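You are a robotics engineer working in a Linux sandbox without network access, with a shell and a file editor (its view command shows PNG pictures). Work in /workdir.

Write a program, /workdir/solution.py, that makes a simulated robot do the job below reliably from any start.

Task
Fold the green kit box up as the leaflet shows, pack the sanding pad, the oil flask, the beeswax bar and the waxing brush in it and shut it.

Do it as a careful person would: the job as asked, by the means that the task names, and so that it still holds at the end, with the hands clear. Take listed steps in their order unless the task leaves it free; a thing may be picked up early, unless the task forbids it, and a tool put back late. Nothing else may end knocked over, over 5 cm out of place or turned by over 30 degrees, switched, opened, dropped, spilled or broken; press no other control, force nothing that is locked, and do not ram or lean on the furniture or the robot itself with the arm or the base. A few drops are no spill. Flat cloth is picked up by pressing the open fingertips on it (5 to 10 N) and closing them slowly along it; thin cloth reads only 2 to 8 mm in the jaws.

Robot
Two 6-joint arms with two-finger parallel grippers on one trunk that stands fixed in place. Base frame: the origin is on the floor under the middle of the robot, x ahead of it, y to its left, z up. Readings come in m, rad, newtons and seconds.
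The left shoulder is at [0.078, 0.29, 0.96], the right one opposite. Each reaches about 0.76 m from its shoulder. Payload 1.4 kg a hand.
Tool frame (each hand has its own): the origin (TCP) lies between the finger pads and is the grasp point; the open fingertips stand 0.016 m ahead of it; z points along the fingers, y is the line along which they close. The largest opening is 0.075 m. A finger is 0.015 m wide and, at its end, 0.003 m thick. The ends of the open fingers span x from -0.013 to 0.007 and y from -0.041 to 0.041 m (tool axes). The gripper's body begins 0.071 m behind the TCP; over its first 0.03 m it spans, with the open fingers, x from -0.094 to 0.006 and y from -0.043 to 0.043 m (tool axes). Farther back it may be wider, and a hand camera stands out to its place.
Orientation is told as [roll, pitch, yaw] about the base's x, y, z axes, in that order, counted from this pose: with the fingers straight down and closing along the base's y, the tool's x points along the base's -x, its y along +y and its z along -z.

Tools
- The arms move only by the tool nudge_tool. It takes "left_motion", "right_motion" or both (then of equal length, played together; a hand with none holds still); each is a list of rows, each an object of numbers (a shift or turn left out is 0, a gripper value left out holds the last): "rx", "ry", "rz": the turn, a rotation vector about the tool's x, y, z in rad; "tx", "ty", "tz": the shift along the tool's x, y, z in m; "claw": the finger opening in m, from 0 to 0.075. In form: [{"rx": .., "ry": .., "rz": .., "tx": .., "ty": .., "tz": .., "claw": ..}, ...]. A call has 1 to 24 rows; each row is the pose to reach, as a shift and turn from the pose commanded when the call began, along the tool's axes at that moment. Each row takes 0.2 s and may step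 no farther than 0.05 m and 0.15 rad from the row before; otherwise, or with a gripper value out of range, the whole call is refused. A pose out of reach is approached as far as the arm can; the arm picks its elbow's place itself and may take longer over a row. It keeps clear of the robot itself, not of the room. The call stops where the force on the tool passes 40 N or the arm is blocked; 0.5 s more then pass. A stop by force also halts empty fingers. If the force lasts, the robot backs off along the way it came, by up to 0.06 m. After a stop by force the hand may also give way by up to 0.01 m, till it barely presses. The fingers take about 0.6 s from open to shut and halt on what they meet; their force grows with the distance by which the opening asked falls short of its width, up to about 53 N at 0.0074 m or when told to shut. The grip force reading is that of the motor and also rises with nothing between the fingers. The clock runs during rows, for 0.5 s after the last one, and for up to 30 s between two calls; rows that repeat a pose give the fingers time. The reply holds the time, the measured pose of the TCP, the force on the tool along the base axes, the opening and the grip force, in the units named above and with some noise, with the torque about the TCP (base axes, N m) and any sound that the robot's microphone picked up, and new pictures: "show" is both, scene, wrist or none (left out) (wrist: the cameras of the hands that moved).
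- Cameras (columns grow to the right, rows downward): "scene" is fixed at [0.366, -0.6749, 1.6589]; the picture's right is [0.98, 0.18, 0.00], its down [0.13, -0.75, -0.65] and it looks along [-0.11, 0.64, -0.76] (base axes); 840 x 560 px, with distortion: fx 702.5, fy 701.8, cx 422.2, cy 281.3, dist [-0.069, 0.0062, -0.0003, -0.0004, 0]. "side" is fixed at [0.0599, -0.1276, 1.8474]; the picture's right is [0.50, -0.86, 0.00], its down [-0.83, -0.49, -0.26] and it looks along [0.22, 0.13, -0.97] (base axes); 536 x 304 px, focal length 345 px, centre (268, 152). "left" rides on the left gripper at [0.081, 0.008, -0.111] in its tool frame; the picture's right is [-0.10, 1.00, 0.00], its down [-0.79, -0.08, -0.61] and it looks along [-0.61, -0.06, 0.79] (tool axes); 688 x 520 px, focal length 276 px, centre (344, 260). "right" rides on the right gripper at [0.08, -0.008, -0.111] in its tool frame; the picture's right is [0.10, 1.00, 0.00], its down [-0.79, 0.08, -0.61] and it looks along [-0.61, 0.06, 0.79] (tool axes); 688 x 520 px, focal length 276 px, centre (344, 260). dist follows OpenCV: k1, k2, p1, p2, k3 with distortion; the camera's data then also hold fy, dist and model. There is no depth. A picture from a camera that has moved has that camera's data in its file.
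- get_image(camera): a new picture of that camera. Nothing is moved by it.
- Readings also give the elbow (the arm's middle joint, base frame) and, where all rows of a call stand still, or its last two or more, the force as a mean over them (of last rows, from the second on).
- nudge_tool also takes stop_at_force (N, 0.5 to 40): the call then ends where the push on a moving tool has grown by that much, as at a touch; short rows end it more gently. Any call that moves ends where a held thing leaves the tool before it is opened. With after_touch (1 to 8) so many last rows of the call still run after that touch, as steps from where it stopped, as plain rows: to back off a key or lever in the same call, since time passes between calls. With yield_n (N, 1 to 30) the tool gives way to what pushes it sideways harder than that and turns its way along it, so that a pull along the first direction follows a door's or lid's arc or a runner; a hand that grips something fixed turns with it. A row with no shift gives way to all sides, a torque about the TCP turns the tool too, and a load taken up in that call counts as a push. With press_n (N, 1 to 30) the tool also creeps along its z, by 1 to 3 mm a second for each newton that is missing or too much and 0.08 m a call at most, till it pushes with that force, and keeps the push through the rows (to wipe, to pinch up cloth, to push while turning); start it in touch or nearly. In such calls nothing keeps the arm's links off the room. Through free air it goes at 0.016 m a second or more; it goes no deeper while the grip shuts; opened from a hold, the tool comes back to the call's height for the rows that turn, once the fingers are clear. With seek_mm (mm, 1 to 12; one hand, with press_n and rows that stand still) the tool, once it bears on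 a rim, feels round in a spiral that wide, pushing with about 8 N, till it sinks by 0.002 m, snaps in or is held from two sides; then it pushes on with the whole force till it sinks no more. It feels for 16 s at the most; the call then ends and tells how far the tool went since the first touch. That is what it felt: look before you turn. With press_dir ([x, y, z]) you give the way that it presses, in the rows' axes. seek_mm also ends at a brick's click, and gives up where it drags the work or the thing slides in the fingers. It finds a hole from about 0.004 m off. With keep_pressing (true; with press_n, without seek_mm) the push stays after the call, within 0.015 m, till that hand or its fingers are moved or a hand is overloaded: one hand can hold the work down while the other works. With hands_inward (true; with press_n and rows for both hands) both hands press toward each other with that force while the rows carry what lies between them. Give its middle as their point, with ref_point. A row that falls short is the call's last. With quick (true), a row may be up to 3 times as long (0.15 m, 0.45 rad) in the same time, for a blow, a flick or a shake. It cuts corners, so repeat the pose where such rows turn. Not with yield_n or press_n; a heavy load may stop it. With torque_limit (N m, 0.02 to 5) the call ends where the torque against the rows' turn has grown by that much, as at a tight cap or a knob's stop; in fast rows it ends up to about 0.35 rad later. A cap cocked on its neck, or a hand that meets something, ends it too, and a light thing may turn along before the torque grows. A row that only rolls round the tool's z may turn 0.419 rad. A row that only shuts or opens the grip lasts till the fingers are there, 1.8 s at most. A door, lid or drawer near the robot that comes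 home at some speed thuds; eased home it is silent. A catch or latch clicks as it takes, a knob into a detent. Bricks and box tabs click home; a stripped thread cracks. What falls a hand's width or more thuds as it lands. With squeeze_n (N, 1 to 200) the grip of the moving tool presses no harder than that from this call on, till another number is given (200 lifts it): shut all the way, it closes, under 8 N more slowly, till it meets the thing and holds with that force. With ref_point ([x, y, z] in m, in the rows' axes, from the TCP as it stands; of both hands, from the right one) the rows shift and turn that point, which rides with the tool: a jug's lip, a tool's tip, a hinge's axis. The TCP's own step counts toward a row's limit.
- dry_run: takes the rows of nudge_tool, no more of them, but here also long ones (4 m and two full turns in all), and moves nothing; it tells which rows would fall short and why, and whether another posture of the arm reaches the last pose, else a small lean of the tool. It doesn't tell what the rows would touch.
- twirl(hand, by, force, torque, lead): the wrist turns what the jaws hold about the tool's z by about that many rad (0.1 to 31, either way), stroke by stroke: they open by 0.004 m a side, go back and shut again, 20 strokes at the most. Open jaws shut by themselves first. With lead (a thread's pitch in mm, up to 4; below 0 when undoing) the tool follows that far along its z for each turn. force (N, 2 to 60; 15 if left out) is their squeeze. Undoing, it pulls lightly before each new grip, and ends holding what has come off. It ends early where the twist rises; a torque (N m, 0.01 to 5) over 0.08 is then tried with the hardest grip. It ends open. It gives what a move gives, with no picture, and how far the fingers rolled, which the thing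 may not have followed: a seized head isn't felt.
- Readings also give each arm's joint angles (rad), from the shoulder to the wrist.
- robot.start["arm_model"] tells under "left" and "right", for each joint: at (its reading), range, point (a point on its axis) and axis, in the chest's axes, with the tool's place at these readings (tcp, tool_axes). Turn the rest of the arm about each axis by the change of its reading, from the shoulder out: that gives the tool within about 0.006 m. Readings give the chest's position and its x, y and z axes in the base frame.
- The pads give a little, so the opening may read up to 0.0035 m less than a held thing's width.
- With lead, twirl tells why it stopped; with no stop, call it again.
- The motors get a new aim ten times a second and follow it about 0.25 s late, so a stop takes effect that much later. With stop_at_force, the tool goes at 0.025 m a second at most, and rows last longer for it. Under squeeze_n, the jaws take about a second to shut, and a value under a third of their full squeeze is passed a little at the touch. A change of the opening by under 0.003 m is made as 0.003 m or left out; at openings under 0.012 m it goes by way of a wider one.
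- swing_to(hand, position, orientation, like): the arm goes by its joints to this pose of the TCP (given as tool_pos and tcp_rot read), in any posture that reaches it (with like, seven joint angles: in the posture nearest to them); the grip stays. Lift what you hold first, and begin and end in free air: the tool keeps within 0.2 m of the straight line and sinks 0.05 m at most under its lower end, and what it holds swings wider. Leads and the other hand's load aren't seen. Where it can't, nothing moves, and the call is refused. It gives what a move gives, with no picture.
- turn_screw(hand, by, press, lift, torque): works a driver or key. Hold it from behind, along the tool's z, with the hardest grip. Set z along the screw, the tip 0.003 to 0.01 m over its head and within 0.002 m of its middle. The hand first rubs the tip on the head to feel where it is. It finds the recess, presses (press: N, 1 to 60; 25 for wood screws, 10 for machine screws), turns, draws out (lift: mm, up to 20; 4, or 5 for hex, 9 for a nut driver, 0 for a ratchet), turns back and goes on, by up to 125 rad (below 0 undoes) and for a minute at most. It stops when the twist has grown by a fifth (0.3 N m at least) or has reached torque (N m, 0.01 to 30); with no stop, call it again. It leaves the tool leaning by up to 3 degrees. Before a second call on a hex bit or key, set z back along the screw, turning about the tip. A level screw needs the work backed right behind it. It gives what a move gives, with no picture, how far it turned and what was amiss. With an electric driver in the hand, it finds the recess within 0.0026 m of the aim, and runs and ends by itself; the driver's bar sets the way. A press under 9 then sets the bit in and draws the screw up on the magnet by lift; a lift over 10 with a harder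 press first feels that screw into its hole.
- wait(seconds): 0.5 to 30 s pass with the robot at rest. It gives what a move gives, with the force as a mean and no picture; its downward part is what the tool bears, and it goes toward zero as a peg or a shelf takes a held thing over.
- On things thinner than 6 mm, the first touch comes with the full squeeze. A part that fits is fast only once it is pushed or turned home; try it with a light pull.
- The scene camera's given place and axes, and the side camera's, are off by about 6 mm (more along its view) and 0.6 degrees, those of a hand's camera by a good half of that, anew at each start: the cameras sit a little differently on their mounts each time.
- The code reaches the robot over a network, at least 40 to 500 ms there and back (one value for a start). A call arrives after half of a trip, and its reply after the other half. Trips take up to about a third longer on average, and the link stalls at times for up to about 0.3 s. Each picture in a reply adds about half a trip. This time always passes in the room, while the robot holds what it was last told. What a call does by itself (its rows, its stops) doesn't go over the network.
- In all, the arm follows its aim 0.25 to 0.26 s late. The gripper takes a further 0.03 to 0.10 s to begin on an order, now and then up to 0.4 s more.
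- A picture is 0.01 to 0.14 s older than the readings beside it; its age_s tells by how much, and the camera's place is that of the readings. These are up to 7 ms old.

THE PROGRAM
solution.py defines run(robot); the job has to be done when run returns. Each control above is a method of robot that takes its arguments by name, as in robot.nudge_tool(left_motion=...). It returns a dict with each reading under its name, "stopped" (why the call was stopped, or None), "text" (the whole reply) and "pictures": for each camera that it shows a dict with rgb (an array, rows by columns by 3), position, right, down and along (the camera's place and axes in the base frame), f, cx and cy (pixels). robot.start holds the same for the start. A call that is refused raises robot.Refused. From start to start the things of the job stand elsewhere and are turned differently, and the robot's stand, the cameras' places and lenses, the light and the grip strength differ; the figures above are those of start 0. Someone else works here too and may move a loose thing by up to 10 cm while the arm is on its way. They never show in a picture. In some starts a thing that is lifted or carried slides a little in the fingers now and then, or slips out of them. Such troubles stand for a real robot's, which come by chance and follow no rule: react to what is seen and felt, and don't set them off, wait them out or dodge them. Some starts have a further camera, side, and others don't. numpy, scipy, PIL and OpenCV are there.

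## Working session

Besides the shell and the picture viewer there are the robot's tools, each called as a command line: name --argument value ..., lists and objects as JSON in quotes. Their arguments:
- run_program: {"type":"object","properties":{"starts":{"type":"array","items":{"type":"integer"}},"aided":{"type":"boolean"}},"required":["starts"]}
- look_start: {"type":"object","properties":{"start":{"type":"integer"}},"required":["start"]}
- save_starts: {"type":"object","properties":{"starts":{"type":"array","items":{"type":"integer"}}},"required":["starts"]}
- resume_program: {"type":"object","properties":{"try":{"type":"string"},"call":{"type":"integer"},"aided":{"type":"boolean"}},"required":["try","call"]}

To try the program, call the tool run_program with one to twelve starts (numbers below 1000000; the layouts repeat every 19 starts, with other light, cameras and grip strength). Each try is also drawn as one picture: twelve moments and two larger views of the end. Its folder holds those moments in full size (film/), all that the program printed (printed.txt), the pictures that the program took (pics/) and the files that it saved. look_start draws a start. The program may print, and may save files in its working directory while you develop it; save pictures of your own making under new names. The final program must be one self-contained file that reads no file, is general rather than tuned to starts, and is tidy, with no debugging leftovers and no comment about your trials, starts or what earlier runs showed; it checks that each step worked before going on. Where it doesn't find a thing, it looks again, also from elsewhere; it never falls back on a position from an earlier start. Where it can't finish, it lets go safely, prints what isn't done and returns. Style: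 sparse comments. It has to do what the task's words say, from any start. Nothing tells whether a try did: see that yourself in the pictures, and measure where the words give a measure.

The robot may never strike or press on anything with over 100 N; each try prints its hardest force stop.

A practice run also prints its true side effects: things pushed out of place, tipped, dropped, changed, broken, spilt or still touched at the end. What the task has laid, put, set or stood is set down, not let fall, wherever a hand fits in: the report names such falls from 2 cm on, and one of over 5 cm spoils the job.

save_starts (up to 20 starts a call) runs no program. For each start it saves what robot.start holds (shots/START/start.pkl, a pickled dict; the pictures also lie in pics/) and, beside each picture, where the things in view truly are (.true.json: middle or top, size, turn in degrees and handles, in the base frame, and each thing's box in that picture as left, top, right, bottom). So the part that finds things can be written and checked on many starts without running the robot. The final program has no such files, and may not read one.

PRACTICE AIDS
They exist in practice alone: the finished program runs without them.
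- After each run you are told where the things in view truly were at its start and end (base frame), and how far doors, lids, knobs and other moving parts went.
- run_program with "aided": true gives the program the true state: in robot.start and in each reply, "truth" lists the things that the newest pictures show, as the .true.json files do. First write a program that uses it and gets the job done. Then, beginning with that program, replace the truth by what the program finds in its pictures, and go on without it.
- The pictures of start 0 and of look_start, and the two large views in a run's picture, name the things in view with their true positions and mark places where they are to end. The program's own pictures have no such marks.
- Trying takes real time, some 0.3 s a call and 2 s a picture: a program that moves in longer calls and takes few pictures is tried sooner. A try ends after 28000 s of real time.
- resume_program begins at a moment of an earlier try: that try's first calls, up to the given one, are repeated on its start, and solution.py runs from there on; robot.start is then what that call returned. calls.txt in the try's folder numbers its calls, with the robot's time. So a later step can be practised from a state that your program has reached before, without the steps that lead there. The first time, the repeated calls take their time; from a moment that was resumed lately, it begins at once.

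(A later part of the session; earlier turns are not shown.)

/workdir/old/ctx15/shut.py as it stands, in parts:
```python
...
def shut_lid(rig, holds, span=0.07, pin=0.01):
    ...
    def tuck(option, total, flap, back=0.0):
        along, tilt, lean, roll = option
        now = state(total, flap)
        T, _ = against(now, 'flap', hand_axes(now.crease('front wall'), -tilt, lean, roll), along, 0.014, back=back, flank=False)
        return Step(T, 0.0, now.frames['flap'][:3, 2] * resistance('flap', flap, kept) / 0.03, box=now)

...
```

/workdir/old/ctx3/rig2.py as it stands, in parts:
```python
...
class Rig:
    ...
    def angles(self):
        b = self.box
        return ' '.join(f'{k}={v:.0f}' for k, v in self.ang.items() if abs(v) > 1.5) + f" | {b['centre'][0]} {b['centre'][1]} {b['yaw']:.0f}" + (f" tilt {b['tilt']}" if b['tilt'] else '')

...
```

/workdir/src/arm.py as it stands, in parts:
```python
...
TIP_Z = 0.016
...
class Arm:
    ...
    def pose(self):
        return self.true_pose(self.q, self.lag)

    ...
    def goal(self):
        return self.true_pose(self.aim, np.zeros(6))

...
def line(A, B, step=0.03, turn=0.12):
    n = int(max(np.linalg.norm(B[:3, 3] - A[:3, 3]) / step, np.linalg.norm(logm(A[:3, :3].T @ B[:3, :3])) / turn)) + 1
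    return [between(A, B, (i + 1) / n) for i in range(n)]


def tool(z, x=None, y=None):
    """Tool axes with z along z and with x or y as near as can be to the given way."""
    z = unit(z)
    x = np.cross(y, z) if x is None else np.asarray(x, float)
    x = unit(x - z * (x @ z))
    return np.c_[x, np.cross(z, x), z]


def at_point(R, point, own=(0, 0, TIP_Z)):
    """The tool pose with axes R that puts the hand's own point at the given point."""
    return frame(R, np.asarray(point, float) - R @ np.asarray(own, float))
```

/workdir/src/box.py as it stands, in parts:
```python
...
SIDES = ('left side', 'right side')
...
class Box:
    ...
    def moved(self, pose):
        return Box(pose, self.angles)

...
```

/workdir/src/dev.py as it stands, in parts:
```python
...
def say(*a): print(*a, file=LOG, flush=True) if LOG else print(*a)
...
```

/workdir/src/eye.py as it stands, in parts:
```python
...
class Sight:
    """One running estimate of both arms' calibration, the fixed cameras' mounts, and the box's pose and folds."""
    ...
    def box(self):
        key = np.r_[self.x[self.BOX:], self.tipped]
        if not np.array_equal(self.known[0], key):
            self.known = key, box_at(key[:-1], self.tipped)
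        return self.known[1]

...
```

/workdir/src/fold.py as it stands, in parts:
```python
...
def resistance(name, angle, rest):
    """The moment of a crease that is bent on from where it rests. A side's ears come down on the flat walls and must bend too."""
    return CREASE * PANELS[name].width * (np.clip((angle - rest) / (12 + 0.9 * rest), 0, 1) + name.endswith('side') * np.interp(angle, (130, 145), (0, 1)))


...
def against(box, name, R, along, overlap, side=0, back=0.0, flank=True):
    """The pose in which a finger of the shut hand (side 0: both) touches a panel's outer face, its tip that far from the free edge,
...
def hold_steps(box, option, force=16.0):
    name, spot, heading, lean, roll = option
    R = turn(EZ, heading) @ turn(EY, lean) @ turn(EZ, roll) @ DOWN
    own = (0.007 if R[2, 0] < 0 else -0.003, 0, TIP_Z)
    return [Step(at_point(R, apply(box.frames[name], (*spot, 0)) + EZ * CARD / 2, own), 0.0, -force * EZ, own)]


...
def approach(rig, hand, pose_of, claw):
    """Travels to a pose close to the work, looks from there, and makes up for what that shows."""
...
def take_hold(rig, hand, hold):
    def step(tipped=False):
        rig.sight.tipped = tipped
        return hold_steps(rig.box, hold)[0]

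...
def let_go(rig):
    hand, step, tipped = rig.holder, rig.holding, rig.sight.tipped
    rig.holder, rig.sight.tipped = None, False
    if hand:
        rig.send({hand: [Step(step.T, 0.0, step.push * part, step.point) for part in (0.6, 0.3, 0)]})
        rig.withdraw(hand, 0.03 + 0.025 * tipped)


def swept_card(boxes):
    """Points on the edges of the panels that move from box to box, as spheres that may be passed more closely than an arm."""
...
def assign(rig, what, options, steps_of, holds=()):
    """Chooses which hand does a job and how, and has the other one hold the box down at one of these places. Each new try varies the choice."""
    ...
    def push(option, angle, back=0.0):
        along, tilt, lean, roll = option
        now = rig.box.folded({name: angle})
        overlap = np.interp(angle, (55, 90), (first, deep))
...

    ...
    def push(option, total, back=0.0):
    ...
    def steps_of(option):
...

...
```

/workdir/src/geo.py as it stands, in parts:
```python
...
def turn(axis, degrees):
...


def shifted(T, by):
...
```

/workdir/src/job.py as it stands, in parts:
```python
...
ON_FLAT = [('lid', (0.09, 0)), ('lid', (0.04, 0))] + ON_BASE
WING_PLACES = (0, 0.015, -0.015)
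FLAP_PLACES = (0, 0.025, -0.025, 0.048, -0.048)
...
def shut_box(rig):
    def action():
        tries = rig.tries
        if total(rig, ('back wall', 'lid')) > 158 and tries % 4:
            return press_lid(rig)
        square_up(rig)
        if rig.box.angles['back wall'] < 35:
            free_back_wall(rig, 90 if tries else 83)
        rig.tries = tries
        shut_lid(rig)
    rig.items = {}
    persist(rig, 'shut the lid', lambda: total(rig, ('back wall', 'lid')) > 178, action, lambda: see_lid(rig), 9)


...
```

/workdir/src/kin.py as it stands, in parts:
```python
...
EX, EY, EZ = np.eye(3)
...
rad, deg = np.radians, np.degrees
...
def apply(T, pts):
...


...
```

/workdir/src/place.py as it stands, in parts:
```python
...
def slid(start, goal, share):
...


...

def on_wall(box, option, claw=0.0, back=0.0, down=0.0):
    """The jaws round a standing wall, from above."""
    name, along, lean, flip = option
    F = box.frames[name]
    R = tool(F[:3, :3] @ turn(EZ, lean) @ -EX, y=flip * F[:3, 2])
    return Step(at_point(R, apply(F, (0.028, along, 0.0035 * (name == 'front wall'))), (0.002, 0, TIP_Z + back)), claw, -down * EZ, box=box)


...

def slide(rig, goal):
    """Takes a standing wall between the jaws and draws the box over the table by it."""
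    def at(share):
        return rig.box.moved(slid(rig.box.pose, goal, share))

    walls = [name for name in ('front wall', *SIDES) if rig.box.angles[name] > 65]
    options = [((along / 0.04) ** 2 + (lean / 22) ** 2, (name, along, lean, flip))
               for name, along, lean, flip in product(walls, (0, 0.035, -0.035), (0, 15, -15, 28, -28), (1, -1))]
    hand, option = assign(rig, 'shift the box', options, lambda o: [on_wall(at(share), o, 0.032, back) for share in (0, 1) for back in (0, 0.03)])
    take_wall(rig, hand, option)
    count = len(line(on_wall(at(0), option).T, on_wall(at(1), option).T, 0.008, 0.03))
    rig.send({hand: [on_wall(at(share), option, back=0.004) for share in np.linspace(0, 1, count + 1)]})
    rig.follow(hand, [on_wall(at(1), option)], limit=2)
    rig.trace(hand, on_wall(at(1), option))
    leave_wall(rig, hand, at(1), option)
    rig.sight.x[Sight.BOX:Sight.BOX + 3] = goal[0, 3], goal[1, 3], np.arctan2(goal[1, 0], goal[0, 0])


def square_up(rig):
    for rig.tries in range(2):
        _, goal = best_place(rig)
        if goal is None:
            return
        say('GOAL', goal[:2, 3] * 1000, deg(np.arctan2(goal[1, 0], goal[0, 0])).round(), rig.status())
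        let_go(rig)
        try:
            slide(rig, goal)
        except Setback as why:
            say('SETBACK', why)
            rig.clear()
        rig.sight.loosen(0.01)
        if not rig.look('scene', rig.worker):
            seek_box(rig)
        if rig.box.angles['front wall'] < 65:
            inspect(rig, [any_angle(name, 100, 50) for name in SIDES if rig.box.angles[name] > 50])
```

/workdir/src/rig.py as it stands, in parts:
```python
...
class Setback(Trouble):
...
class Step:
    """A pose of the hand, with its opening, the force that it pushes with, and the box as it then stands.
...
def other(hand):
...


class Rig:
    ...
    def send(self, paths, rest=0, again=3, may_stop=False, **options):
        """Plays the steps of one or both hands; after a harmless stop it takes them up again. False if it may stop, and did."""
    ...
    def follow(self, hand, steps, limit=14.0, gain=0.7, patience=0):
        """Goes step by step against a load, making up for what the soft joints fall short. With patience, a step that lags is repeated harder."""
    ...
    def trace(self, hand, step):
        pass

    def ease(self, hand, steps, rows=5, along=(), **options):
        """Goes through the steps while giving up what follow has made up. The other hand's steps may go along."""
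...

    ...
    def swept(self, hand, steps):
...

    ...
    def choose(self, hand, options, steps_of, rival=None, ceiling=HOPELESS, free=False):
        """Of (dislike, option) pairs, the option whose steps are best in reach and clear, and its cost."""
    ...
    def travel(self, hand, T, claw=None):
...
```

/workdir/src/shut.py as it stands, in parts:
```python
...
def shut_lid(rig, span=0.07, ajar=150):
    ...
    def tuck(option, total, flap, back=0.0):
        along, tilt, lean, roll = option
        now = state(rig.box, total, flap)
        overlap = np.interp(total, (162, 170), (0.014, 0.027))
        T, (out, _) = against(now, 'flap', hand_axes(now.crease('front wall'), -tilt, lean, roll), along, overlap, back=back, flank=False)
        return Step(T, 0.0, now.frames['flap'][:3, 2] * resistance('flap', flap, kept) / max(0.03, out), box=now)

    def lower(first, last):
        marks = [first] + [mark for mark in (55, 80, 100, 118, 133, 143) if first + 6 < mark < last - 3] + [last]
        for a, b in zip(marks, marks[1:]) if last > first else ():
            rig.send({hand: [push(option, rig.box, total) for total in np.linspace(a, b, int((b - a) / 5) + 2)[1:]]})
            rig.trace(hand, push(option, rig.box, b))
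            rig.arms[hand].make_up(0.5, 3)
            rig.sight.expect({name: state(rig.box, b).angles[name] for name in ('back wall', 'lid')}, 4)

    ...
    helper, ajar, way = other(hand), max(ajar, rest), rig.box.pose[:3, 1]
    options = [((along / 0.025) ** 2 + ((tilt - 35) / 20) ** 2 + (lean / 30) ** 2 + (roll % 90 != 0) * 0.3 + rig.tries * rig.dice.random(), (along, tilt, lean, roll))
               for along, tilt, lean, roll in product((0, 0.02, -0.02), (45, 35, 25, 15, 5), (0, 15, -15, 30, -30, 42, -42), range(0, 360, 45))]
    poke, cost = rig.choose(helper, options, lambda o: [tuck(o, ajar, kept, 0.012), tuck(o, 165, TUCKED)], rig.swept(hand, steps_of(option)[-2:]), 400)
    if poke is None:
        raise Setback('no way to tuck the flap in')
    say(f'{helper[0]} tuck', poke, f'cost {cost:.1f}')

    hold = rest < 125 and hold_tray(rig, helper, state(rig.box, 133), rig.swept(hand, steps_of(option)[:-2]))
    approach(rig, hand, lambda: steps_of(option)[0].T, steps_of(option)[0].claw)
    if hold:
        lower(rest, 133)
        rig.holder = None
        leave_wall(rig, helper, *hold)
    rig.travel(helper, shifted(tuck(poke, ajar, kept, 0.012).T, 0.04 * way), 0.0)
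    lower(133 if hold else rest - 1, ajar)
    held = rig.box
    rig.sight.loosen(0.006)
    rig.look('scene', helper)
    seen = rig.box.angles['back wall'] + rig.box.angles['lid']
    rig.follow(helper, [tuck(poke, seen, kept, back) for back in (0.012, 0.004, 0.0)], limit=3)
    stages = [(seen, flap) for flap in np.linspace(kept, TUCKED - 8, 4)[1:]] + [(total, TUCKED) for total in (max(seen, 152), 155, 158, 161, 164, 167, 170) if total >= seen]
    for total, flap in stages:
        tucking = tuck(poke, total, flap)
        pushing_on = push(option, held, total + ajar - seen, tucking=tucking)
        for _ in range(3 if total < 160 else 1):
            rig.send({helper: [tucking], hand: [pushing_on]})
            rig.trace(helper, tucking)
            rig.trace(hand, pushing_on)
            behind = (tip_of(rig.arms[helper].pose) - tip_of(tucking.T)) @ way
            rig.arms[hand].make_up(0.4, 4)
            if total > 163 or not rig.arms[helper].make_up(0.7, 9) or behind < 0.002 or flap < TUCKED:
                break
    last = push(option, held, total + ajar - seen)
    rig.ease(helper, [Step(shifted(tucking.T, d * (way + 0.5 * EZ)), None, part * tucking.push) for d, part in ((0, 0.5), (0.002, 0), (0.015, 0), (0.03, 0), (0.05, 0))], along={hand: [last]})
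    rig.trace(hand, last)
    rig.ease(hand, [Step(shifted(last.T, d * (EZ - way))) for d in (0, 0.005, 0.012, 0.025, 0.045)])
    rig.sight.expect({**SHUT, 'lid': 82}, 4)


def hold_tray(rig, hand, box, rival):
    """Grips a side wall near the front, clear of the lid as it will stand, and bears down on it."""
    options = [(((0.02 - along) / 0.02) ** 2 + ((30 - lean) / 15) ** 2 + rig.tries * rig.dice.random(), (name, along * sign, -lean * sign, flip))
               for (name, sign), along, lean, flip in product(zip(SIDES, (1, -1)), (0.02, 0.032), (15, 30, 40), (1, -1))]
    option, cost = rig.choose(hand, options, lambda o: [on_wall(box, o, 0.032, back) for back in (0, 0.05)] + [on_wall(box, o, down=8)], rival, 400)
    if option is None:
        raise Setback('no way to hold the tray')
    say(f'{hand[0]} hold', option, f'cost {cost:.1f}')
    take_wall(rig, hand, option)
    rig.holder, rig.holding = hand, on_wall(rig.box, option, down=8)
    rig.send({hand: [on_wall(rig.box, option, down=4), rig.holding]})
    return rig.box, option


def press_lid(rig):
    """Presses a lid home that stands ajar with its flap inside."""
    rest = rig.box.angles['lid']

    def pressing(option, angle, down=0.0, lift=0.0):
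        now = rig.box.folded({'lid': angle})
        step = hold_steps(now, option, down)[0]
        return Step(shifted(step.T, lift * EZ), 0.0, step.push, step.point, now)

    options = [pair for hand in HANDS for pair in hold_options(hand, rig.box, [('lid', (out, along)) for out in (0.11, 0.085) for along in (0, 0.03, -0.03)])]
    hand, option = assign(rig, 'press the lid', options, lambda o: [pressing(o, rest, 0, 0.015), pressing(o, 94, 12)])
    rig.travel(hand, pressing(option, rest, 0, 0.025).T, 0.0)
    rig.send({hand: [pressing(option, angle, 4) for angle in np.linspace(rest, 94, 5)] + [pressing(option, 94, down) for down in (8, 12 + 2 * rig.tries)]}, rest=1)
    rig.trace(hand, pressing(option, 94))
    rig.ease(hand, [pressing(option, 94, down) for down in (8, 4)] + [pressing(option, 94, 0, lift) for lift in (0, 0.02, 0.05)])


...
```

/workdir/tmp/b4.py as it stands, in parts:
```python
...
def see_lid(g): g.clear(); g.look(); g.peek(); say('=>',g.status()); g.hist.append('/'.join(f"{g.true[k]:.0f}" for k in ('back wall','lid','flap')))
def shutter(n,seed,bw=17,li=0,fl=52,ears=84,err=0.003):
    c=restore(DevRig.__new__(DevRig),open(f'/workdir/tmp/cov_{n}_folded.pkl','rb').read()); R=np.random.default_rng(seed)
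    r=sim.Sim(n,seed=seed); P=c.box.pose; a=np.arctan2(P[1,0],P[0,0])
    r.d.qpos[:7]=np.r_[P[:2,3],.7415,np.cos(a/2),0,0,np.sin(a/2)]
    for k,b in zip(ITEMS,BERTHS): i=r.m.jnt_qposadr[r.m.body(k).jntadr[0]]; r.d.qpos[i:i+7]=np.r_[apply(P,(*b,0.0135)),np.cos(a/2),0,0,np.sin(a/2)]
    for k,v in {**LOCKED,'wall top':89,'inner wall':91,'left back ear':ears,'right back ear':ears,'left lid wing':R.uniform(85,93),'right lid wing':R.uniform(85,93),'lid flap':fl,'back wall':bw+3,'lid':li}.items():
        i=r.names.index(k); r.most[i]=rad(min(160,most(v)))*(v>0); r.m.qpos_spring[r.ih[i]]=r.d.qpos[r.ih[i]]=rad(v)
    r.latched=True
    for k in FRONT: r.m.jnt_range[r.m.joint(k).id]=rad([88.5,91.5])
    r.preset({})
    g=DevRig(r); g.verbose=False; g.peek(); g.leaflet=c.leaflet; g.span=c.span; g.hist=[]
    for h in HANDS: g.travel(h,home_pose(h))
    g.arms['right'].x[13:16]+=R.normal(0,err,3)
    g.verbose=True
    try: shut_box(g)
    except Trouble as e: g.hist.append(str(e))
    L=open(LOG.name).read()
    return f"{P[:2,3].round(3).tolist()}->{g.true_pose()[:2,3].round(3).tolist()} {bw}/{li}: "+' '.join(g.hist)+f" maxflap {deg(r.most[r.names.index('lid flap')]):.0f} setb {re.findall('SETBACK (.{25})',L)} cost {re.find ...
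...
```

```bash
cd /workdir && cat > tmp/e1.py <<'EOF'
import sys; sys.path.insert(0,'tmp'); from ed import *
cut('shut','def hold_tray(rig, hand, box, rival):','def press_lid','''def hold_rim(rig, hand, steps):
    """Holds the tray down, clear of the other hand's steps. The fingers' sloping backs lie across the front wall, so that they can't slip off."""
    ahead, (real, told) = deg(np.arctan2(*rig.box.pose[1::-1, 1])), rig.swept(other(hand), steps)
    options = [((along / 0.04) ** 2 + (swing / 25) ** 2 + ((lean - 40) / 8) ** 2 + rig.tries * rig.dice.random(), ('wall top', (0.018, along), ahead + swing, lean, 0))
               for along, swing, lean in product((0, 0.03, -0.03), (0, 15, -15, 30, -30, 42, -42), (40, 33, 46))]
    hold, cost = rig.choose(hand, options, lambda o: hold_steps(rig.box, o), (np.vstack([real, swept_card([step.box for step in steps])]), told), 400)
    if hold is None:
        raise Setback('no way to hold the tray')
    say(f'{hand[0]} hold', hold, f'cost {cost:.1f}')
    take_hold(rig, hand, hold)


''')
cut('shut','    hold = rest < 125 and','    held = rig.box','''    if rest < 130:
        hold_rim(rig, helper, [push(option, rig.box, total) for total in (rest, 130, 143)])
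    approach(rig, hand, lambda: steps_of(option)[0].T, steps_of(option)[0].claw)
    lower(rest, 143)
    let_go(rig)
    rig.travel(helper, shifted(tuck(poke, ajar, kept, 0.012).T, 0.04 * way), 0.0)
    lower(max(143, rest - 1), ajar)
''')
sub('shut',"(55, 80, 100, 118, 133, 143)","(55, 80, 100, 118, 133)")
cut('place','def on_wall(','def square_up','''def slide(rig, goal):
    """Takes a standing wall between the jaws and draws the box over the table by it."""
    def held(option, share, claw=0.0, lift=0.0):
        name, along, lean, flip = option
        now = rig.box.moved(slid(rig.box.pose, goal, share))
        F = now.frames[name]
        R = tool(F[:3, :3] @ turn(EZ, lean) @ -EX, y=flip * F[:3, 2])
        return Step(shifted(at_point(R, apply(F, (0.028, along, 0.0035 * (name == 'front wall'))), (0.002, 0, TIP_Z)), lift * EZ), claw, box=now)

    walls = [name for name in ('front wall', *SIDES) if rig.box.angles[name] > 65]
    options = [((along / 0.04) ** 2 + (lean / 22) ** 2, (name, along, lean, flip))
               for name, along, lean, flip in product(walls, (0, 0.035, -0.035), (0, 15, -15, 28, -28), (1, -1))]
    hand, option = assign(rig, 'shift the box', options, lambda o: [held(o, share, 0.032, lift) for share in (0, 1) for lift in (0, 0.03)])
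    approach(rig, hand, lambda: held(option, 0, lift=0.04).T, 0.032)
    rig.follow(hand, [held(option, 0, 0.032, lift) for lift in (0.015, 0)], limit=2)
    rig.send({hand: [held(option, 0, claw) for claw in (0.022, 0.014, 0.007, 0)]}, rest=1, squeeze_n=200)
    count = len(line(held(option, 0).T, held(option, 1).T, 0.008, 0.03))
    rig.send({hand: [held(option, share, lift=0.004) for share in np.linspace(0, 1, count + 1)]})
    rig.follow(hand, [held(option, 1)], limit=2)
    rig.trace(hand, held(option, 1))
    rig.ease(hand, [held(option, 1, 0.032, lift) for lift in (0, 0, 0, 0.012, 0.03, 0.055)], rows=6)
    rig.sight.x[Sight.BOX:Sight.BOX + 3] = goal[0, 3], goal[1, 3], np.arctan2(goal[1, 0], goal[0, 0])


''')
sub('tmp/b4.py',"    g.verbose=True\n","    g.verbose=True; g.status=lambda s=g.status: re.sub(r'(fw|wt|iw|[lr]s|[lr]fe|[lr]w)=\\S+ ','',s())\n")
sub('job',"lambda: see_lid(rig), 9)","lambda: see_lid(rig), SHUT_TRIES)")
sub('job',"WING_PLACES = ","SHUT_TRIES = 9\nWING_PLACES = ")
sub('tmp/b4.py',"def shutter(","SHUT_TRIES=4\ndef shutter(")
EOF
python3 tmp/e1.py; export OMP_NUM_THREADS=1 OPENBLAS_NUM_THREADS=1; time python3 tmp/b4.py 9 14 2>&1 | tail; cut -c1-150 tmp/b_sh_9.txt | head -70
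```

```text
sh n9 s9 [0.378, 0.139]->[0.377, 0.143] 17/0: 86/82/91 87/96/82 maxflap 112 setb [] cost [(shut 0), (tuck 0), (hold 1)]
sh n14 s114 [0.385, 0.132]->[0.385, 0.136] 17/0: 87/86/90 87/96/82 maxflap 112 setb [] cost [(shut 0), (tuck 0), (hold 1)]
=> 3 bw=19 fl=52 lbe=84 rbe=84 | 0.378 0.139 180
=> 4 bw=19 fl=52 lbe=84 rbe=84 | 0.378 0.139 180
r shut the lid (0, 50, 0, 180, 23) cost 0.0 reach 0.0 {}
l tuck (0, 35, 0, 0) cost 0.0
l hold ('wall top', (0.018, 0), np.float64(75.00028608953653), 40, 0) cost 1.5
   7 l  err [-0.5 -0.5 -0.9] load [0.  0.3 0.2] w -2/-1 g 45 bw=19 fl=52 lbe=84 rbe=84 | 0.378 0.139 180
   11 r  err [-0.6 -0.1 -1.1] load [ 0.  -0.1  0.1] w -2/-1 g 45 bw=19 fl=52 lbe=84 rbe=84 | 0.378 0.139 180
   12 r bw:51 li:4 err [0.9 0.6 4.4] load [ 0.1  1.6 -0.1] w -2/0 g 45 bw=49 li=6 fl=52 lbe=87 rbe=87 | 0.378 0.139 180
   13 r bw:73 li:7 err [1.2 1.6 5.4] load [ 0.   2.  -1.4] w 35/35 g 0 bw=72 li=8 fl=52 lbe=89 rbe=89 | 0.378 0.139 180
   14 r bw:89 li:11 err [0.4 4.2 6.3] load [ 0.   2.4 -2.7] w 70/70 g 0 bw=90 li=10 fl=52 lbe=90 rbe=90 | 0.378 0.139 180
   15 r li:29 err [0.3 3.5 6.3] load [ 0.2  2.4 -4.4] w 70/70 g 0 bw=90 li=27 fl=52 lbe=90 rbe=90 | 0.377 0.139 180
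   16 r li:44 err [0.3 4.5 5.5] load [ 0.1  0.8 -5.1] w 70/70 g 1 bw=90 li=42 fl=52 lbe=90 rbe=90 | 0.377 0.139 180
   17 r li:54 err [0.5 3.6 2.6] load [-0.1  0.9 -4.9] w 70/70 g 1 bw=90 li=53 fl=52 lbe=90 rbe=90 | 0.377 0.139 180
   21 r li:61 err [0.6 2.3 6.4] load [ 0.3  2.4 -6.3] w 70/70 g 2 bw=90 li=56 fl=52 lbe=90 rbe=90 | 0.378 0.139 180
   23 l  err [-0.4 -1.4  0.2] load [0.1 0.6 0.5] w -2/0 g 45 bw=90 li=56 fl=52 lbe=90 rbe=90 | 0.378 0.139 180
   24 l  err [0.9 0.8 0.9] load [-0.1 -0.2 -0.6] w -2/0 g 45 bw=90 li=57 fl=53 lbe=90 rbe=90 | 0.378 0.139 180
   25 l  err [0.9 2.4 0.1] load [-0.2 -1.  -1.2] w -2/0 g 45 bw=90 li=59 fl=55 lbe=90 rbe=90 | 0.378 0.139 180
   26 l fl:68 err [ 0.9  1.4 -0.6] load [-0.3 -2.2 -2.4] w -2/0 g 45 bw=90 li=59 fl=72 lbe=90 rbe=90 | 0.378 0.139 180
   26 r  err [0.6 2.5 4.2] load [ 0.3  2.  -3.6] w 70/70 g 1 bw=90 li=59 fl=72 lbe=90 rbe=90 | 0.378 0.139 180
   27 l fl:83 err [ 0.9  0.7 -0.7] load [-0.4 -3.8 -2.6] w -2/0 g 45 bw=90 li=59 fl=87 lbe=90 rbe=90 | 0.378 0.139 180
   27 r  err [0.7 2.5 4.1] load [ 0.4  3.6 -3.2] w 70/70 g 1 bw=90 li=59 fl=87 lbe=90 rbe=90 | 0.378 0.139 180
   28 l fl:99 err [ 0.9  0.5 -0.4] load [-0.5 -5.8 -2.1] w -2/0 g 45 bw=90 li=59 fl=101 lbe=90 rbe=90 | 0.378 0.139 180
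   28 r  err [0.7 2.6 4.1] load [ 0.5  6.7 -5.1] w 70/70 g 1 bw=90 li=59 fl=101 lbe=90 rbe=90 | 0.378 0.139 180
   29 l fl:107 err [ 0.9  0.2 -0.6] load [-0.7 -6.9 -1.4] w -2/0 g 45 bw=90 li=61 fl=109 lbe=90 rbe=90 | 0.378 0.139 180
   29 r  err [0.7 2.4 3.4] load [ 0.3  8.5 -7.7] w 70/70 g 0 bw=90 li=61 fl=109 lbe=90 rbe=90 | 0.378 0.139 180
   30 l li:66 fl:107 err [ 0.8 -0.2 -3.5] load [-1.1 -6.1  0.8] w -2/0 g 45 bw=90 li=65 fl=111 lbe=90 rbe=90 | 0.378 0.139 180
   30 r li:66 err [0.9 2.4 1.8] load [ 0.1  8.1 -8.3] w 70/70 g 0 bw=90 li=65 fl=111 lbe=90 rbe=90 | 0.378 0.139 180
   31 l li:69 fl:107 err [ 0.7  0.2 -2.3] load [-1.2 -5.9  1.8] w -2/0 g 45 bw=90 li=67 fl=110 lbe=90 rbe=90 | 0.378 0.139 180
   31 r li:69 err [1.  1.3 2. ] load [ 0.1  8.4 -8.6] w 70/70 g 0 bw=90 li=67 fl=110 lbe=90 rbe=90 | 0.378 0.139 180
   32 l li:72 fl:107 err [ 0.4  0.5 -0.6] load [-1.2 -6.1  2. ] w -2/0 g 45 bw=90 li=70 fl=110 lbe=90 rbe=90 | 0.377 0.140 180
   32 r li:72 err [0.8 0.6 2.7] load [ 0.2  8.7 -8.7] w 70/70 g 0 bw=90 li=70 fl=110 lbe=90 rbe=90 | 0.377 0.140 180
   33 l li:75 fl:107 err [ 0.   0.9 -0.6] load [-1.2 -6.4  2.2] w -2/0 g 45 bw=90 li=71 fl=110 lbe=90 rbe=90 | 0.377 0.141 181
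   33 r li:75 err [0.7 0.2 4. ] load [ 0.3  9.2 -9.5] w 70/70 g 0 bw=90 li=71 fl=110 lbe=90 rbe=90 | 0.377 0.141 181
   34 l li:78 fl:107 err [-0.4  1.4 -1.2] load [-1.2 -6.6  2.4] w -2/0 g 45 bw=90 li=73 fl=110 lbe=90 rbe=90 | 0.377 0.142 181
   34 r li:78 err [ 0.7 -0.   5.8] load [  0.5   9.6 -10.7] w 70/70 g 0 bw=90 li=73 fl=110 lbe=90 rbe=90 | 0.377 0.142 181
   35 l li:81 fl:107 err [-0.8  2.  -1.8] load [-1.1 -6.7  2.7] w -2/0 g 45 bw=90 li=74 fl=110 lbe=90 rbe=90 | 0.377 0.143 181
   35 r li:81 err [0.8 0.4 7.5] load [  0.6  10.  -11.8] w 70/70 g 0 bw=90 li=74 fl=110 lbe=90 rbe=90 | 0.377 0.143 181
   36 r li:81 err [ 0.8 -2.4  4.7] load [ 0.4  3.7 -8.9] w 70/70 g 0 bw=87 li=81 fl=92 lbe=90 rbe=90 | 0.377 0.143 181
  SWING left None
  SWING right None
=> bw=86 li=82 fl=91 lbe=89 rbe=89 | 0.377 0.143 181
l press the lid ('lid', (0.11, 0), 158, 38, 180) cost 0.1 reach 0.0 {}
   48 l li:94 err [-8.3  5.2 -5.8] load [  1.6  -1.  -14.7] w -2/0 g 45 bw=87 li=96 fl=82 lbe=90 rbe=90 | 0.377 0.143 181
  SWING left None
  SWING right None
=> bw=87 li=96 fl=82 lbe=89 rbe=90 | 0.377 0.143 181
real	0m35.844s
user	1m5.595s
sys	0m0.358s
```

```bash
cd /workdir && cat > tmp/e1.py <<'EOF'
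import sys; sys.path.insert(0,'tmp'); from ed import *
sub('shut',"        overlap = np.interp(total, (162, 170), (0.014, 0.027))\n","")
sub('shut',"along, overlap, back=back, flank=False)\n        return Step(T, 0.0, now.frames['flap'][:3, 2] * resistance('flap', flap, kept) / max(0.03, out)","along, 0.014, back=back, flank=False)\n        return Step(T, 0.0, now.frames['flap'][:3, 2] * resistance('flap', flap, kept) / 0.03")
sub('shut',"T, (out, _) = against(now, 'flap'","T, _ = against(now, 'flap'")
sub('shut',"(max(seen, 152), 155, 158, 161, 164, 167, 170)","(max(seen, 152), 155, 158, 161, 164, 166, 168)")
sub('shut',"    last = push(option, held, total + ajar - seen)","    last = push(option, held, total + 2 + ajar - seen)")
EOF
python3 tmp/e1.py; export OMP_NUM_THREADS=1 OPENBLAS_NUM_THREADS=1; time python3 tmp/b4.py 17 3 0 8 9:bw=47,li=39 14:bw=50,li=52,fl=45 12:bw=16,li=34 5:bw=45,li=45,fl=35 6:err=.006 10:err=.006 1:err=.006,bw=47,li=39 2:err=.006,fl=42 2>&1 | tail -12
```

```text
sh n17 s17 [0.428, -0.045]->[0.414, -0.133] 17/0: 87/86/89 87/96/82 maxflap 114 setb [] cost [(shut 0), (tuck 0), (hold 1)]
sh n3 s103 [0.428, 0.143]->[0.428, 0.149] 17/0: 86/84/90 87/96/82 maxflap 115 setb [] cost [(shut 0), (tuck 0), (hold 1)]
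sh n0 s200 [0.365, 0.185]->[0.365, 0.187] 17/0: 86/84/90 87/96/82 maxflap 112 setb [] cost [(shut 0), (tuck 0), (hold 0)]
sh n8 s308 [0.365, 0.233]->[0.359, 0.198] 17/0: 41/37/53 41/37/59 41/37/57 41/37/57 could not shut the lid maxflap 112 setb [] cost [(shut 0), (tuck 0), (hold 1)]
sh n9 s409 [0.378, 0.139]->[0.377, 0.14] 47/39: 86/82/92 87/95/82 maxflap 112 setb [] cost [(shut 0), (tuck 0), (hold 1)]
sh n14 s514 [0.385, 0.132]->[0.371, 0.222] 50/52: 61/59/45 61/59/45 62/60/45 61/60/45 could not shut the lid maxflap 101 setb [] cost [(shut 0), (tuck 0), (hold 1)]
sh n12 s612 [0.403, 0.146]->[0.391, 0.245] 16/34: 30/38/52 31/37/53 32/38/52 32/38/52 could not shut the lid maxflap 112 setb [the right hand did not go] cost [(shut 0), (tuck 0), (hold 1)]
sh n5 s705 [0.415, 0.14]->[0.393, 0.229] 45/45: 54/53/35 55/54/35 54/53/35 55/54/34 could not shut the lid maxflap 84 setb [the right hand did not go the right hand did not go the right hand did not go] cost [(shut 0), (tuck 0), (hold 1)]
sh n6 s806 [0.415, 0.202]->[0.417, 0.207] 17/0: 86/82/92 87/96/82 maxflap 112 setb [] cost [(shut 0), (tuck 0), (hold 0)]
sh n10 s910 [0.39, 0.139]->[0.39, 0.145] 17/0: 86/79/92 87/96/82 maxflap 115 setb [] cost [(shut 0), (tuck 0), (hold 1)]
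sh n1 s1001 [0.39, 0.132]->[0.387, 0.171] 47/39: 56/47/46 57/47/46 56/47/58 57/47/59 could not shut the lid maxflap 112 setb [] cost [(shut 0), (tuck 0), (hold 1)]
sh n2 s1102 [0.365, 0.173]->[0.354, 0.221] 17/0: 41/34/37 41/34/37 41/35/37 41/35/39 could not shut the lid maxflap 96 setb [] cost [(shut 0), (tuck 0), (hold 1)]
real	5m48.940s
user	10m45.773s
sys	0m1.323s
```

```bash
cd /workdir && f(){ grep -v SWING tmp/b_sh_$1.txt | sed 's/ w .*g [0-9]* / /; s/  */ /g' | cut -c1-130 | sed -n "$2p"; echo; }; f 308 '1,3'; grep -v SWING tmp/b_sh_308.txt | awk '/shut the lid/{n++} n==1' | sed 's/ w .*g [0-9]* / /; s/  */ /g' | cut -c1-130 | head -42;  f 514 '1,34'
```

```text
GOAL [365. 158.] 0.0 bw=19 fl=52 lbe=84 rbe=84 | 0.365 0.233 180
l shift the box ('front wall', 0, 0, -1) cost 0.0 reach 0.0 {}
 5 l err [-0.3 0.3 -0.6] load [-0. -0.1 0.5] bw=19 fl=52 lbe=84 rbe=84 | 0.365 0.233 180

r shut the lid (0, 50, 0, 180, 23) cost 0.0 reach 0.0 {}
l tuck (0, 35, 0, 0) cost 0.0
l hold ('wall top', (0.018, 0), np.float64(74.92104018597693), 40, 0) cost 1.1
 18 l err [-0.3 -0.9 -0.3] load [-0.1 0.6 0.5] bw=15 fl=52 lbe=84 rbe=84 | 0.363 0.160 180
 22 r err [-0.2 0.2 -0.2] load [ 0. -0.2 0.1] bw=15 fl=52 lbe=84 rbe=84 | 0.363 0.160 180
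 23 r bw:51 li:4 err [0.8 0.5 4.3] load [ 0.1 1.7 -0.2] bw=51 li=6 fl=52 lbe=87 rbe=87 | 0.363 0.160 180
 24 r bw:73 li:7 err [1.1 2.2 5.5] load [ 0. 2. -1.4] bw=74 li=7 fl=52 lbe=89 rbe=89 | 0.363 0.160 180
 25 r bw:89 li:11 err [0.3 3.9 5.9] load [ 0. 2.7 -2.8] bw=90 li=11 fl=52 lbe=90 rbe=90 | 0.363 0.160 180
 26 r li:29 err [0.3 2.5 6.1] load [ 0.4 2.9 -4.5] bw=90 li=26 fl=52 lbe=90 rbe=90 | 0.363 0.160 180
 27 r li:44 err [0.2 4.2 5.3] load [ 0.2 1.2 -5.3] bw=90 li=41 fl=52 lbe=90 rbe=90 | 0.363 0.160 180
 28 r li:54 err [0.4 2.2 4.3] load [ 0.2 2.2 -5.7] bw=90 li=50 fl=52 lbe=90 rbe=90 | 0.363 0.160 180
 32 r li:61 err [0.6 1.1 8.3] load [ 0.7 4.3 -7.5] bw=90 li=52 fl=52 lbe=90 rbe=90 | 0.363 0.160 180
 34 l err [0.7 0.6 0. ] load [-0. -0.1 0.1] bw=90 li=52 fl=53 lbe=90 rbe=90 | 0.363 0.160 180
 35 l err [-0.3 0.3 -0.5] load [-0. -0.2 0.1] bw=90 li=52 fl=57 lbe=90 rbe=90 | 0.363 0.160 180
 36 l err [-0.1 0.7 0.1] load [-0. -0.5 -0.4] bw=90 li=53 fl=57 lbe=90 rbe=90 | 0.363 0.161 180
 37 l fl:68 err [-0.2 -0.1 -2.2] load [-0.2 -1.1 -0.8] bw=90 li=53 fl=62 lbe=90 rbe=90 | 0.363 0.161 180
 37 r err [0.8 1.6 7.7] load [ 0.9 4.9 -5.4] bw=90 li=53 fl=62 lbe=90 rbe=90 | 0.363 0.161 180
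 38 l fl:83 err [ 0.2 1.2 -2.4] load [-0.4 -3. -1.1] bw=90 li=51 fl=74 lbe=90 rbe=90 | 0.364 0.163 180
 38 r err [1.7 3.6 8.5] load [ 0.9 6.3 -5.4] bw=90 li=51 fl=74 lbe=90 rbe=90 | 0.364 0.163 180
 39 l fl:99 err [ 0.3 1.7 -3.6] load [-0.6 -5. 0.1] bw=90 li=50 fl=91 lbe=90 rbe=90 | 0.364 0.167 180
 39 r err [2.3 7.4 9.4] load [ 0.6 8.5 -8.1] bw=90 li=50 fl=91 lbe=90 rbe=90 | 0.364 0.167 180
 40 l fl:107 err [ 0. -0.5 -1. ] load [-0.6 -5.6 1.3] bw=90 li=48 fl=104 lbe=90 rbe=90 | 0.364 0.172 180
 40 r err [ 2.1 10.3 11.6] load [ 0.4 9.3 -9.8] bw=90 li=48 fl=104 lbe=90 rbe=90 | 0.364 0.172 180
 41 l li:66 fl:107 err [-0.1 -2.2 1.1] load [-0.5 -5.1 1.5] bw=90 li=50 fl=107 lbe=90 rbe=90 | 0.364 0.173 180
 41 r li:66 err [ 2.2 9.6 12.4] load [ 0.4 9.1 -9.8] bw=90 li=50 fl=107 lbe=90 rbe=90 | 0.364 0.173 180
 42 l li:69 fl:107 err [-0.1 -1.4 1.3] load [-0.5 -5.2 1.3] bw=90 li=53 fl=107 lbe=90 rbe=90 | 0.364 0.173 180
 42 r li:69 err [ 2.1 9.7 12.4] load [ 0.4 8.7 -9.7] bw=90 li=53 fl=107 lbe=90 rbe=90 | 0.364 0.173 180
 43 l li:72 fl:107 err [-0.1 -1.2 1.2] load [-0.5 -5.2 1.1] bw=90 li=56 fl=109 lbe=90 rbe=90 | 0.364 0.173 180
 43 r li:72 err [ 2.1 9.5 12.3] load [ 0.4 8.5 -9.8] bw=90 li=56 fl=109 lbe=90 rbe=90 | 0.364 0.173 180
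 44 l li:75 fl:107 err [-0.2 -1. 0.8] load [-0.5 -5. 1.3] bw=90 li=59 fl=110 lbe=90 rbe=90 | 0.364 0.173 180
 44 r li:75 err [ 2. 9.4 12.2] load [ 0.4 8.2 -9.8] bw=90 li=59 fl=110 lbe=90 rbe=90 | 0.364 0.173 180
 45 l li:77 fl:107 err [-0.3 -1.1 0.9] load [-0.5 -5. 1.6] bw=90 li=61 fl=111 lbe=90 rbe=90 | 0.364 0.173 180
 45 r li:77 err [ 2. 9.3 12.2] load [ 0.4 8.1 -10. ] bw=90 li=61 fl=111 lbe=90 rbe=90 | 0.364 0.173 180
 46 l li:79 fl:107 err [-0.3 -1.2 0.9] load [-0.4 -4.9 1.8] bw=90 li=63 fl=112 lbe=90 rbe=90 | 0.364 0.173 180
 46 r li:79 err [ 2. 9.2 12.2] load [ 0.4 8. -10.1] bw=90 li=63 fl=112 lbe=90 rbe=90 | 0.364 0.173 180
 47 r li:81 err [1.9 9.2 3.7] load [ 0. -0.2 -6.7] bw=86 li=79 fl=53 lbe=90 rbe=90 | 0.364 0.174 180
=> bw=41 li=37 fl=53 lbe=89 rbe=89 | 0.363 0.175 180
r shut the lid (0, 50, 0, 180, 23) cost 0.0 reach 0.0 {}
l tuck (0, 35, 0, 0) cost 0.0
l hold ('wall top', (0.018, 0), np.float64(62.413728571884874), 40, 0) cost 1.8
 5 l err [-0.6 -0. -1.1] load [0.1 0.1 0.1] bw=53 li=52 fl=45 lbe=87 rbe=87 | 0.385 0.132 182
 9 r err [0.1 1. 0.2] load [-0.1 -0.5 0.3] bw=53 li=52 fl=45 lbe=87 rbe=87 | 0.385 0.132 182
 10 r bw:62 li:56 err [ 0.2 -0.6 0.7] load [ 0. 0.4 -0.5] bw=60 li=58 fl=45 lbe=88 rbe=88 | 0.385 0.132 182
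 11 r bw:73 li:60 err [ 0.4 -12.8 4. ] load [ 1.3 7.6 -5.5] bw=64 li=60 fl=45 lbe=111 rbe=110 | 0.385 0.133 183
 12 r bw:80 li:63 err [ 1.1 -8.5 21.8] load [ 2.9 14.1 -11.8] bw=67 li=60 fl=45 lbe=140 rbe=134 | 0.386 0.135 183 tilt 7
 16 r bw:84 li:66 err [ 6.5 12.1 18.2] load [ 0.1 3.3 -5.5] bw=63 li=60 fl=45 lbe=104 rbe=102 | 0.387 0.177 185
 18 l err [ 0. 0.1 -0. ] load [ 0. -0. -0.] bw=63 li=60 fl=45 lbe=104 rbe=102 | 0.387 0.177 185
 19 l err [-0.1 0.7 -0.3] load [-0.1 -0.3 -0.4] bw=63 li=60 fl=45 lbe=104 rbe=102 | 0.387 0.177 185
 20 l err [-0. -0.6 0.1] load [0. 0. 0.1] bw=63 li=60 fl=45 lbe=104 rbe=102 | 0.387 0.177 185
 21 l fl:63 err [-1.7 -1.9 -3.7] load [0. 0.1 0.2] bw=63 li=60 fl=45 lbe=104 rbe=102 | 0.387 0.177 185
 21 r err [ 7.5 12.8 17.4] load [-0.2 3. -5.2] bw=63 li=60 fl=45 lbe=104 rbe=102 | 0.387 0.177 185
 22 l fl:81 err [-1.9 -6.9 -0.1] load [0. 0.1 0.2] bw=63 li=60 fl=45 lbe=104 rbe=102 | 0.386 0.180 184
 22 r err [ 7.1 15.6 16.9] load [-0.6 3.4 -5.5] bw=63 li=60 fl=45 lbe=104 rbe=102 | 0.386 0.180 184
 23 l fl:99 err [ -1.5 -11.4 5.1] load [0. 0.1 0.1] bw=63 li=60 fl=45 lbe=102 rbe=101 | 0.383 0.187 183
 23 r err [ 2.8 22.8 16.3] load [-0.7 1.8 -3. ] bw=63 li=60 fl=45 lbe=102 rbe=101 | 0.383 0.187 183
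 24 l fl:107 err [-0.1 -6.6 4.9] load [0.1 0.4 0.5] bw=63 li=60 fl=45 lbe=102 rbe=100 | 0.383 0.187 183
 24 r err [ 1.4 20.5 17.5] load [-0.2 2.9 -5.2] bw=63 li=60 fl=45 lbe=102 rbe=100 | 0.383 0.187 183
 25 l bw:88 fl:107 err [-0.1 -1.6 2.1] load [ 0. -0.1 0. ] bw=63 li=60 fl=45 lbe=102 rbe=100 | 0.382 0.192 183
 25 r bw:88 err [ 1.9 21.1 19.3] load [ 0.1 3.1 -5.5] bw=63 li=60 fl=45 lbe=102 rbe=100 | 0.382 0.192 183
 26 l bw:89 li:69 fl:107 err [-0. -1.2 1.6] load [ 0. -0. 0.1] bw=63 li=60 fl=45 lbe=102 rbe=100 | 0.382 0.196 183
 26 r bw:89 li:69 err [ 2.1 22. 21. ] load [ 0.4 3.5 -6.4] bw=63 li=60 fl=45 lbe=102 rbe=100 | 0.382 0.196 183
 27 l bw:89 li:72 fl:107 err [ 0.1 -1. 1.4] load [0. 0. 0.1] bw=63 li=60 fl=45 lbe=102 rbe=100 | 0.382 0.200 183
 27 r bw:89 li:72 err [ 2.3 23.2 22.8] load [ 0.6 3.9 -7.4] bw=63 li=60 fl=45 lbe=102 rbe=100 | 0.382 0.200 183
 28 l bw:89 li:75 fl:107 err [ 0.2 -0.8 1.3] load [0. 0. 0.1] bw=63 li=60 fl=45 lbe=104 rbe=101 | 0.383 0.203 183
 28 r bw:89 li:75 err [ 2.7 24.5 24.8] load [ 0.9 4.3 -8.6] bw=63 li=60 fl=45 lbe=104 rbe=101 | 0.383 0.203 183
 29 l bw:89 li:77 fl:107 err [ 0.4 -0.8 1.8] load [ 0. -0. 0.2] bw=64 li=60 fl=45 lbe=107 rbe=103 | 0.383 0.205 183
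 29 r bw:89 li:77 err [ 2.8 25.1 26.3] load [ 1.1 4.7 -9.6] bw=64 li=60 fl=45 lbe=107 rbe=103 | 0.383 0.205 183
 30 l bw:89 li:79 fl:107 err [ 0.5 -0.8 2.2] load [ 0.1 -0.1 0.3] bw=64 li=60 fl=45 lbe=110 rbe=106 | 0.383 0.207 183
 30 r bw:89 li:79 err [ 3.2 26.3 27.9] load [ 1.2 5. -10.5] bw=64 li=60 fl=45 lbe=110 rbe=106 | 0.383 0.207 183
 31 r bw:89 li:81 err [ 3.1 -7. -4.3] load [-0.2 1.3 -4.6] bw=63 li=59 fl=45 lbe=94 rbe=94 | 0.383 0.207 183
=> bw=61 li=59 fl=45 lbe=94 rbe=94 | 0.383 0.207 183
```

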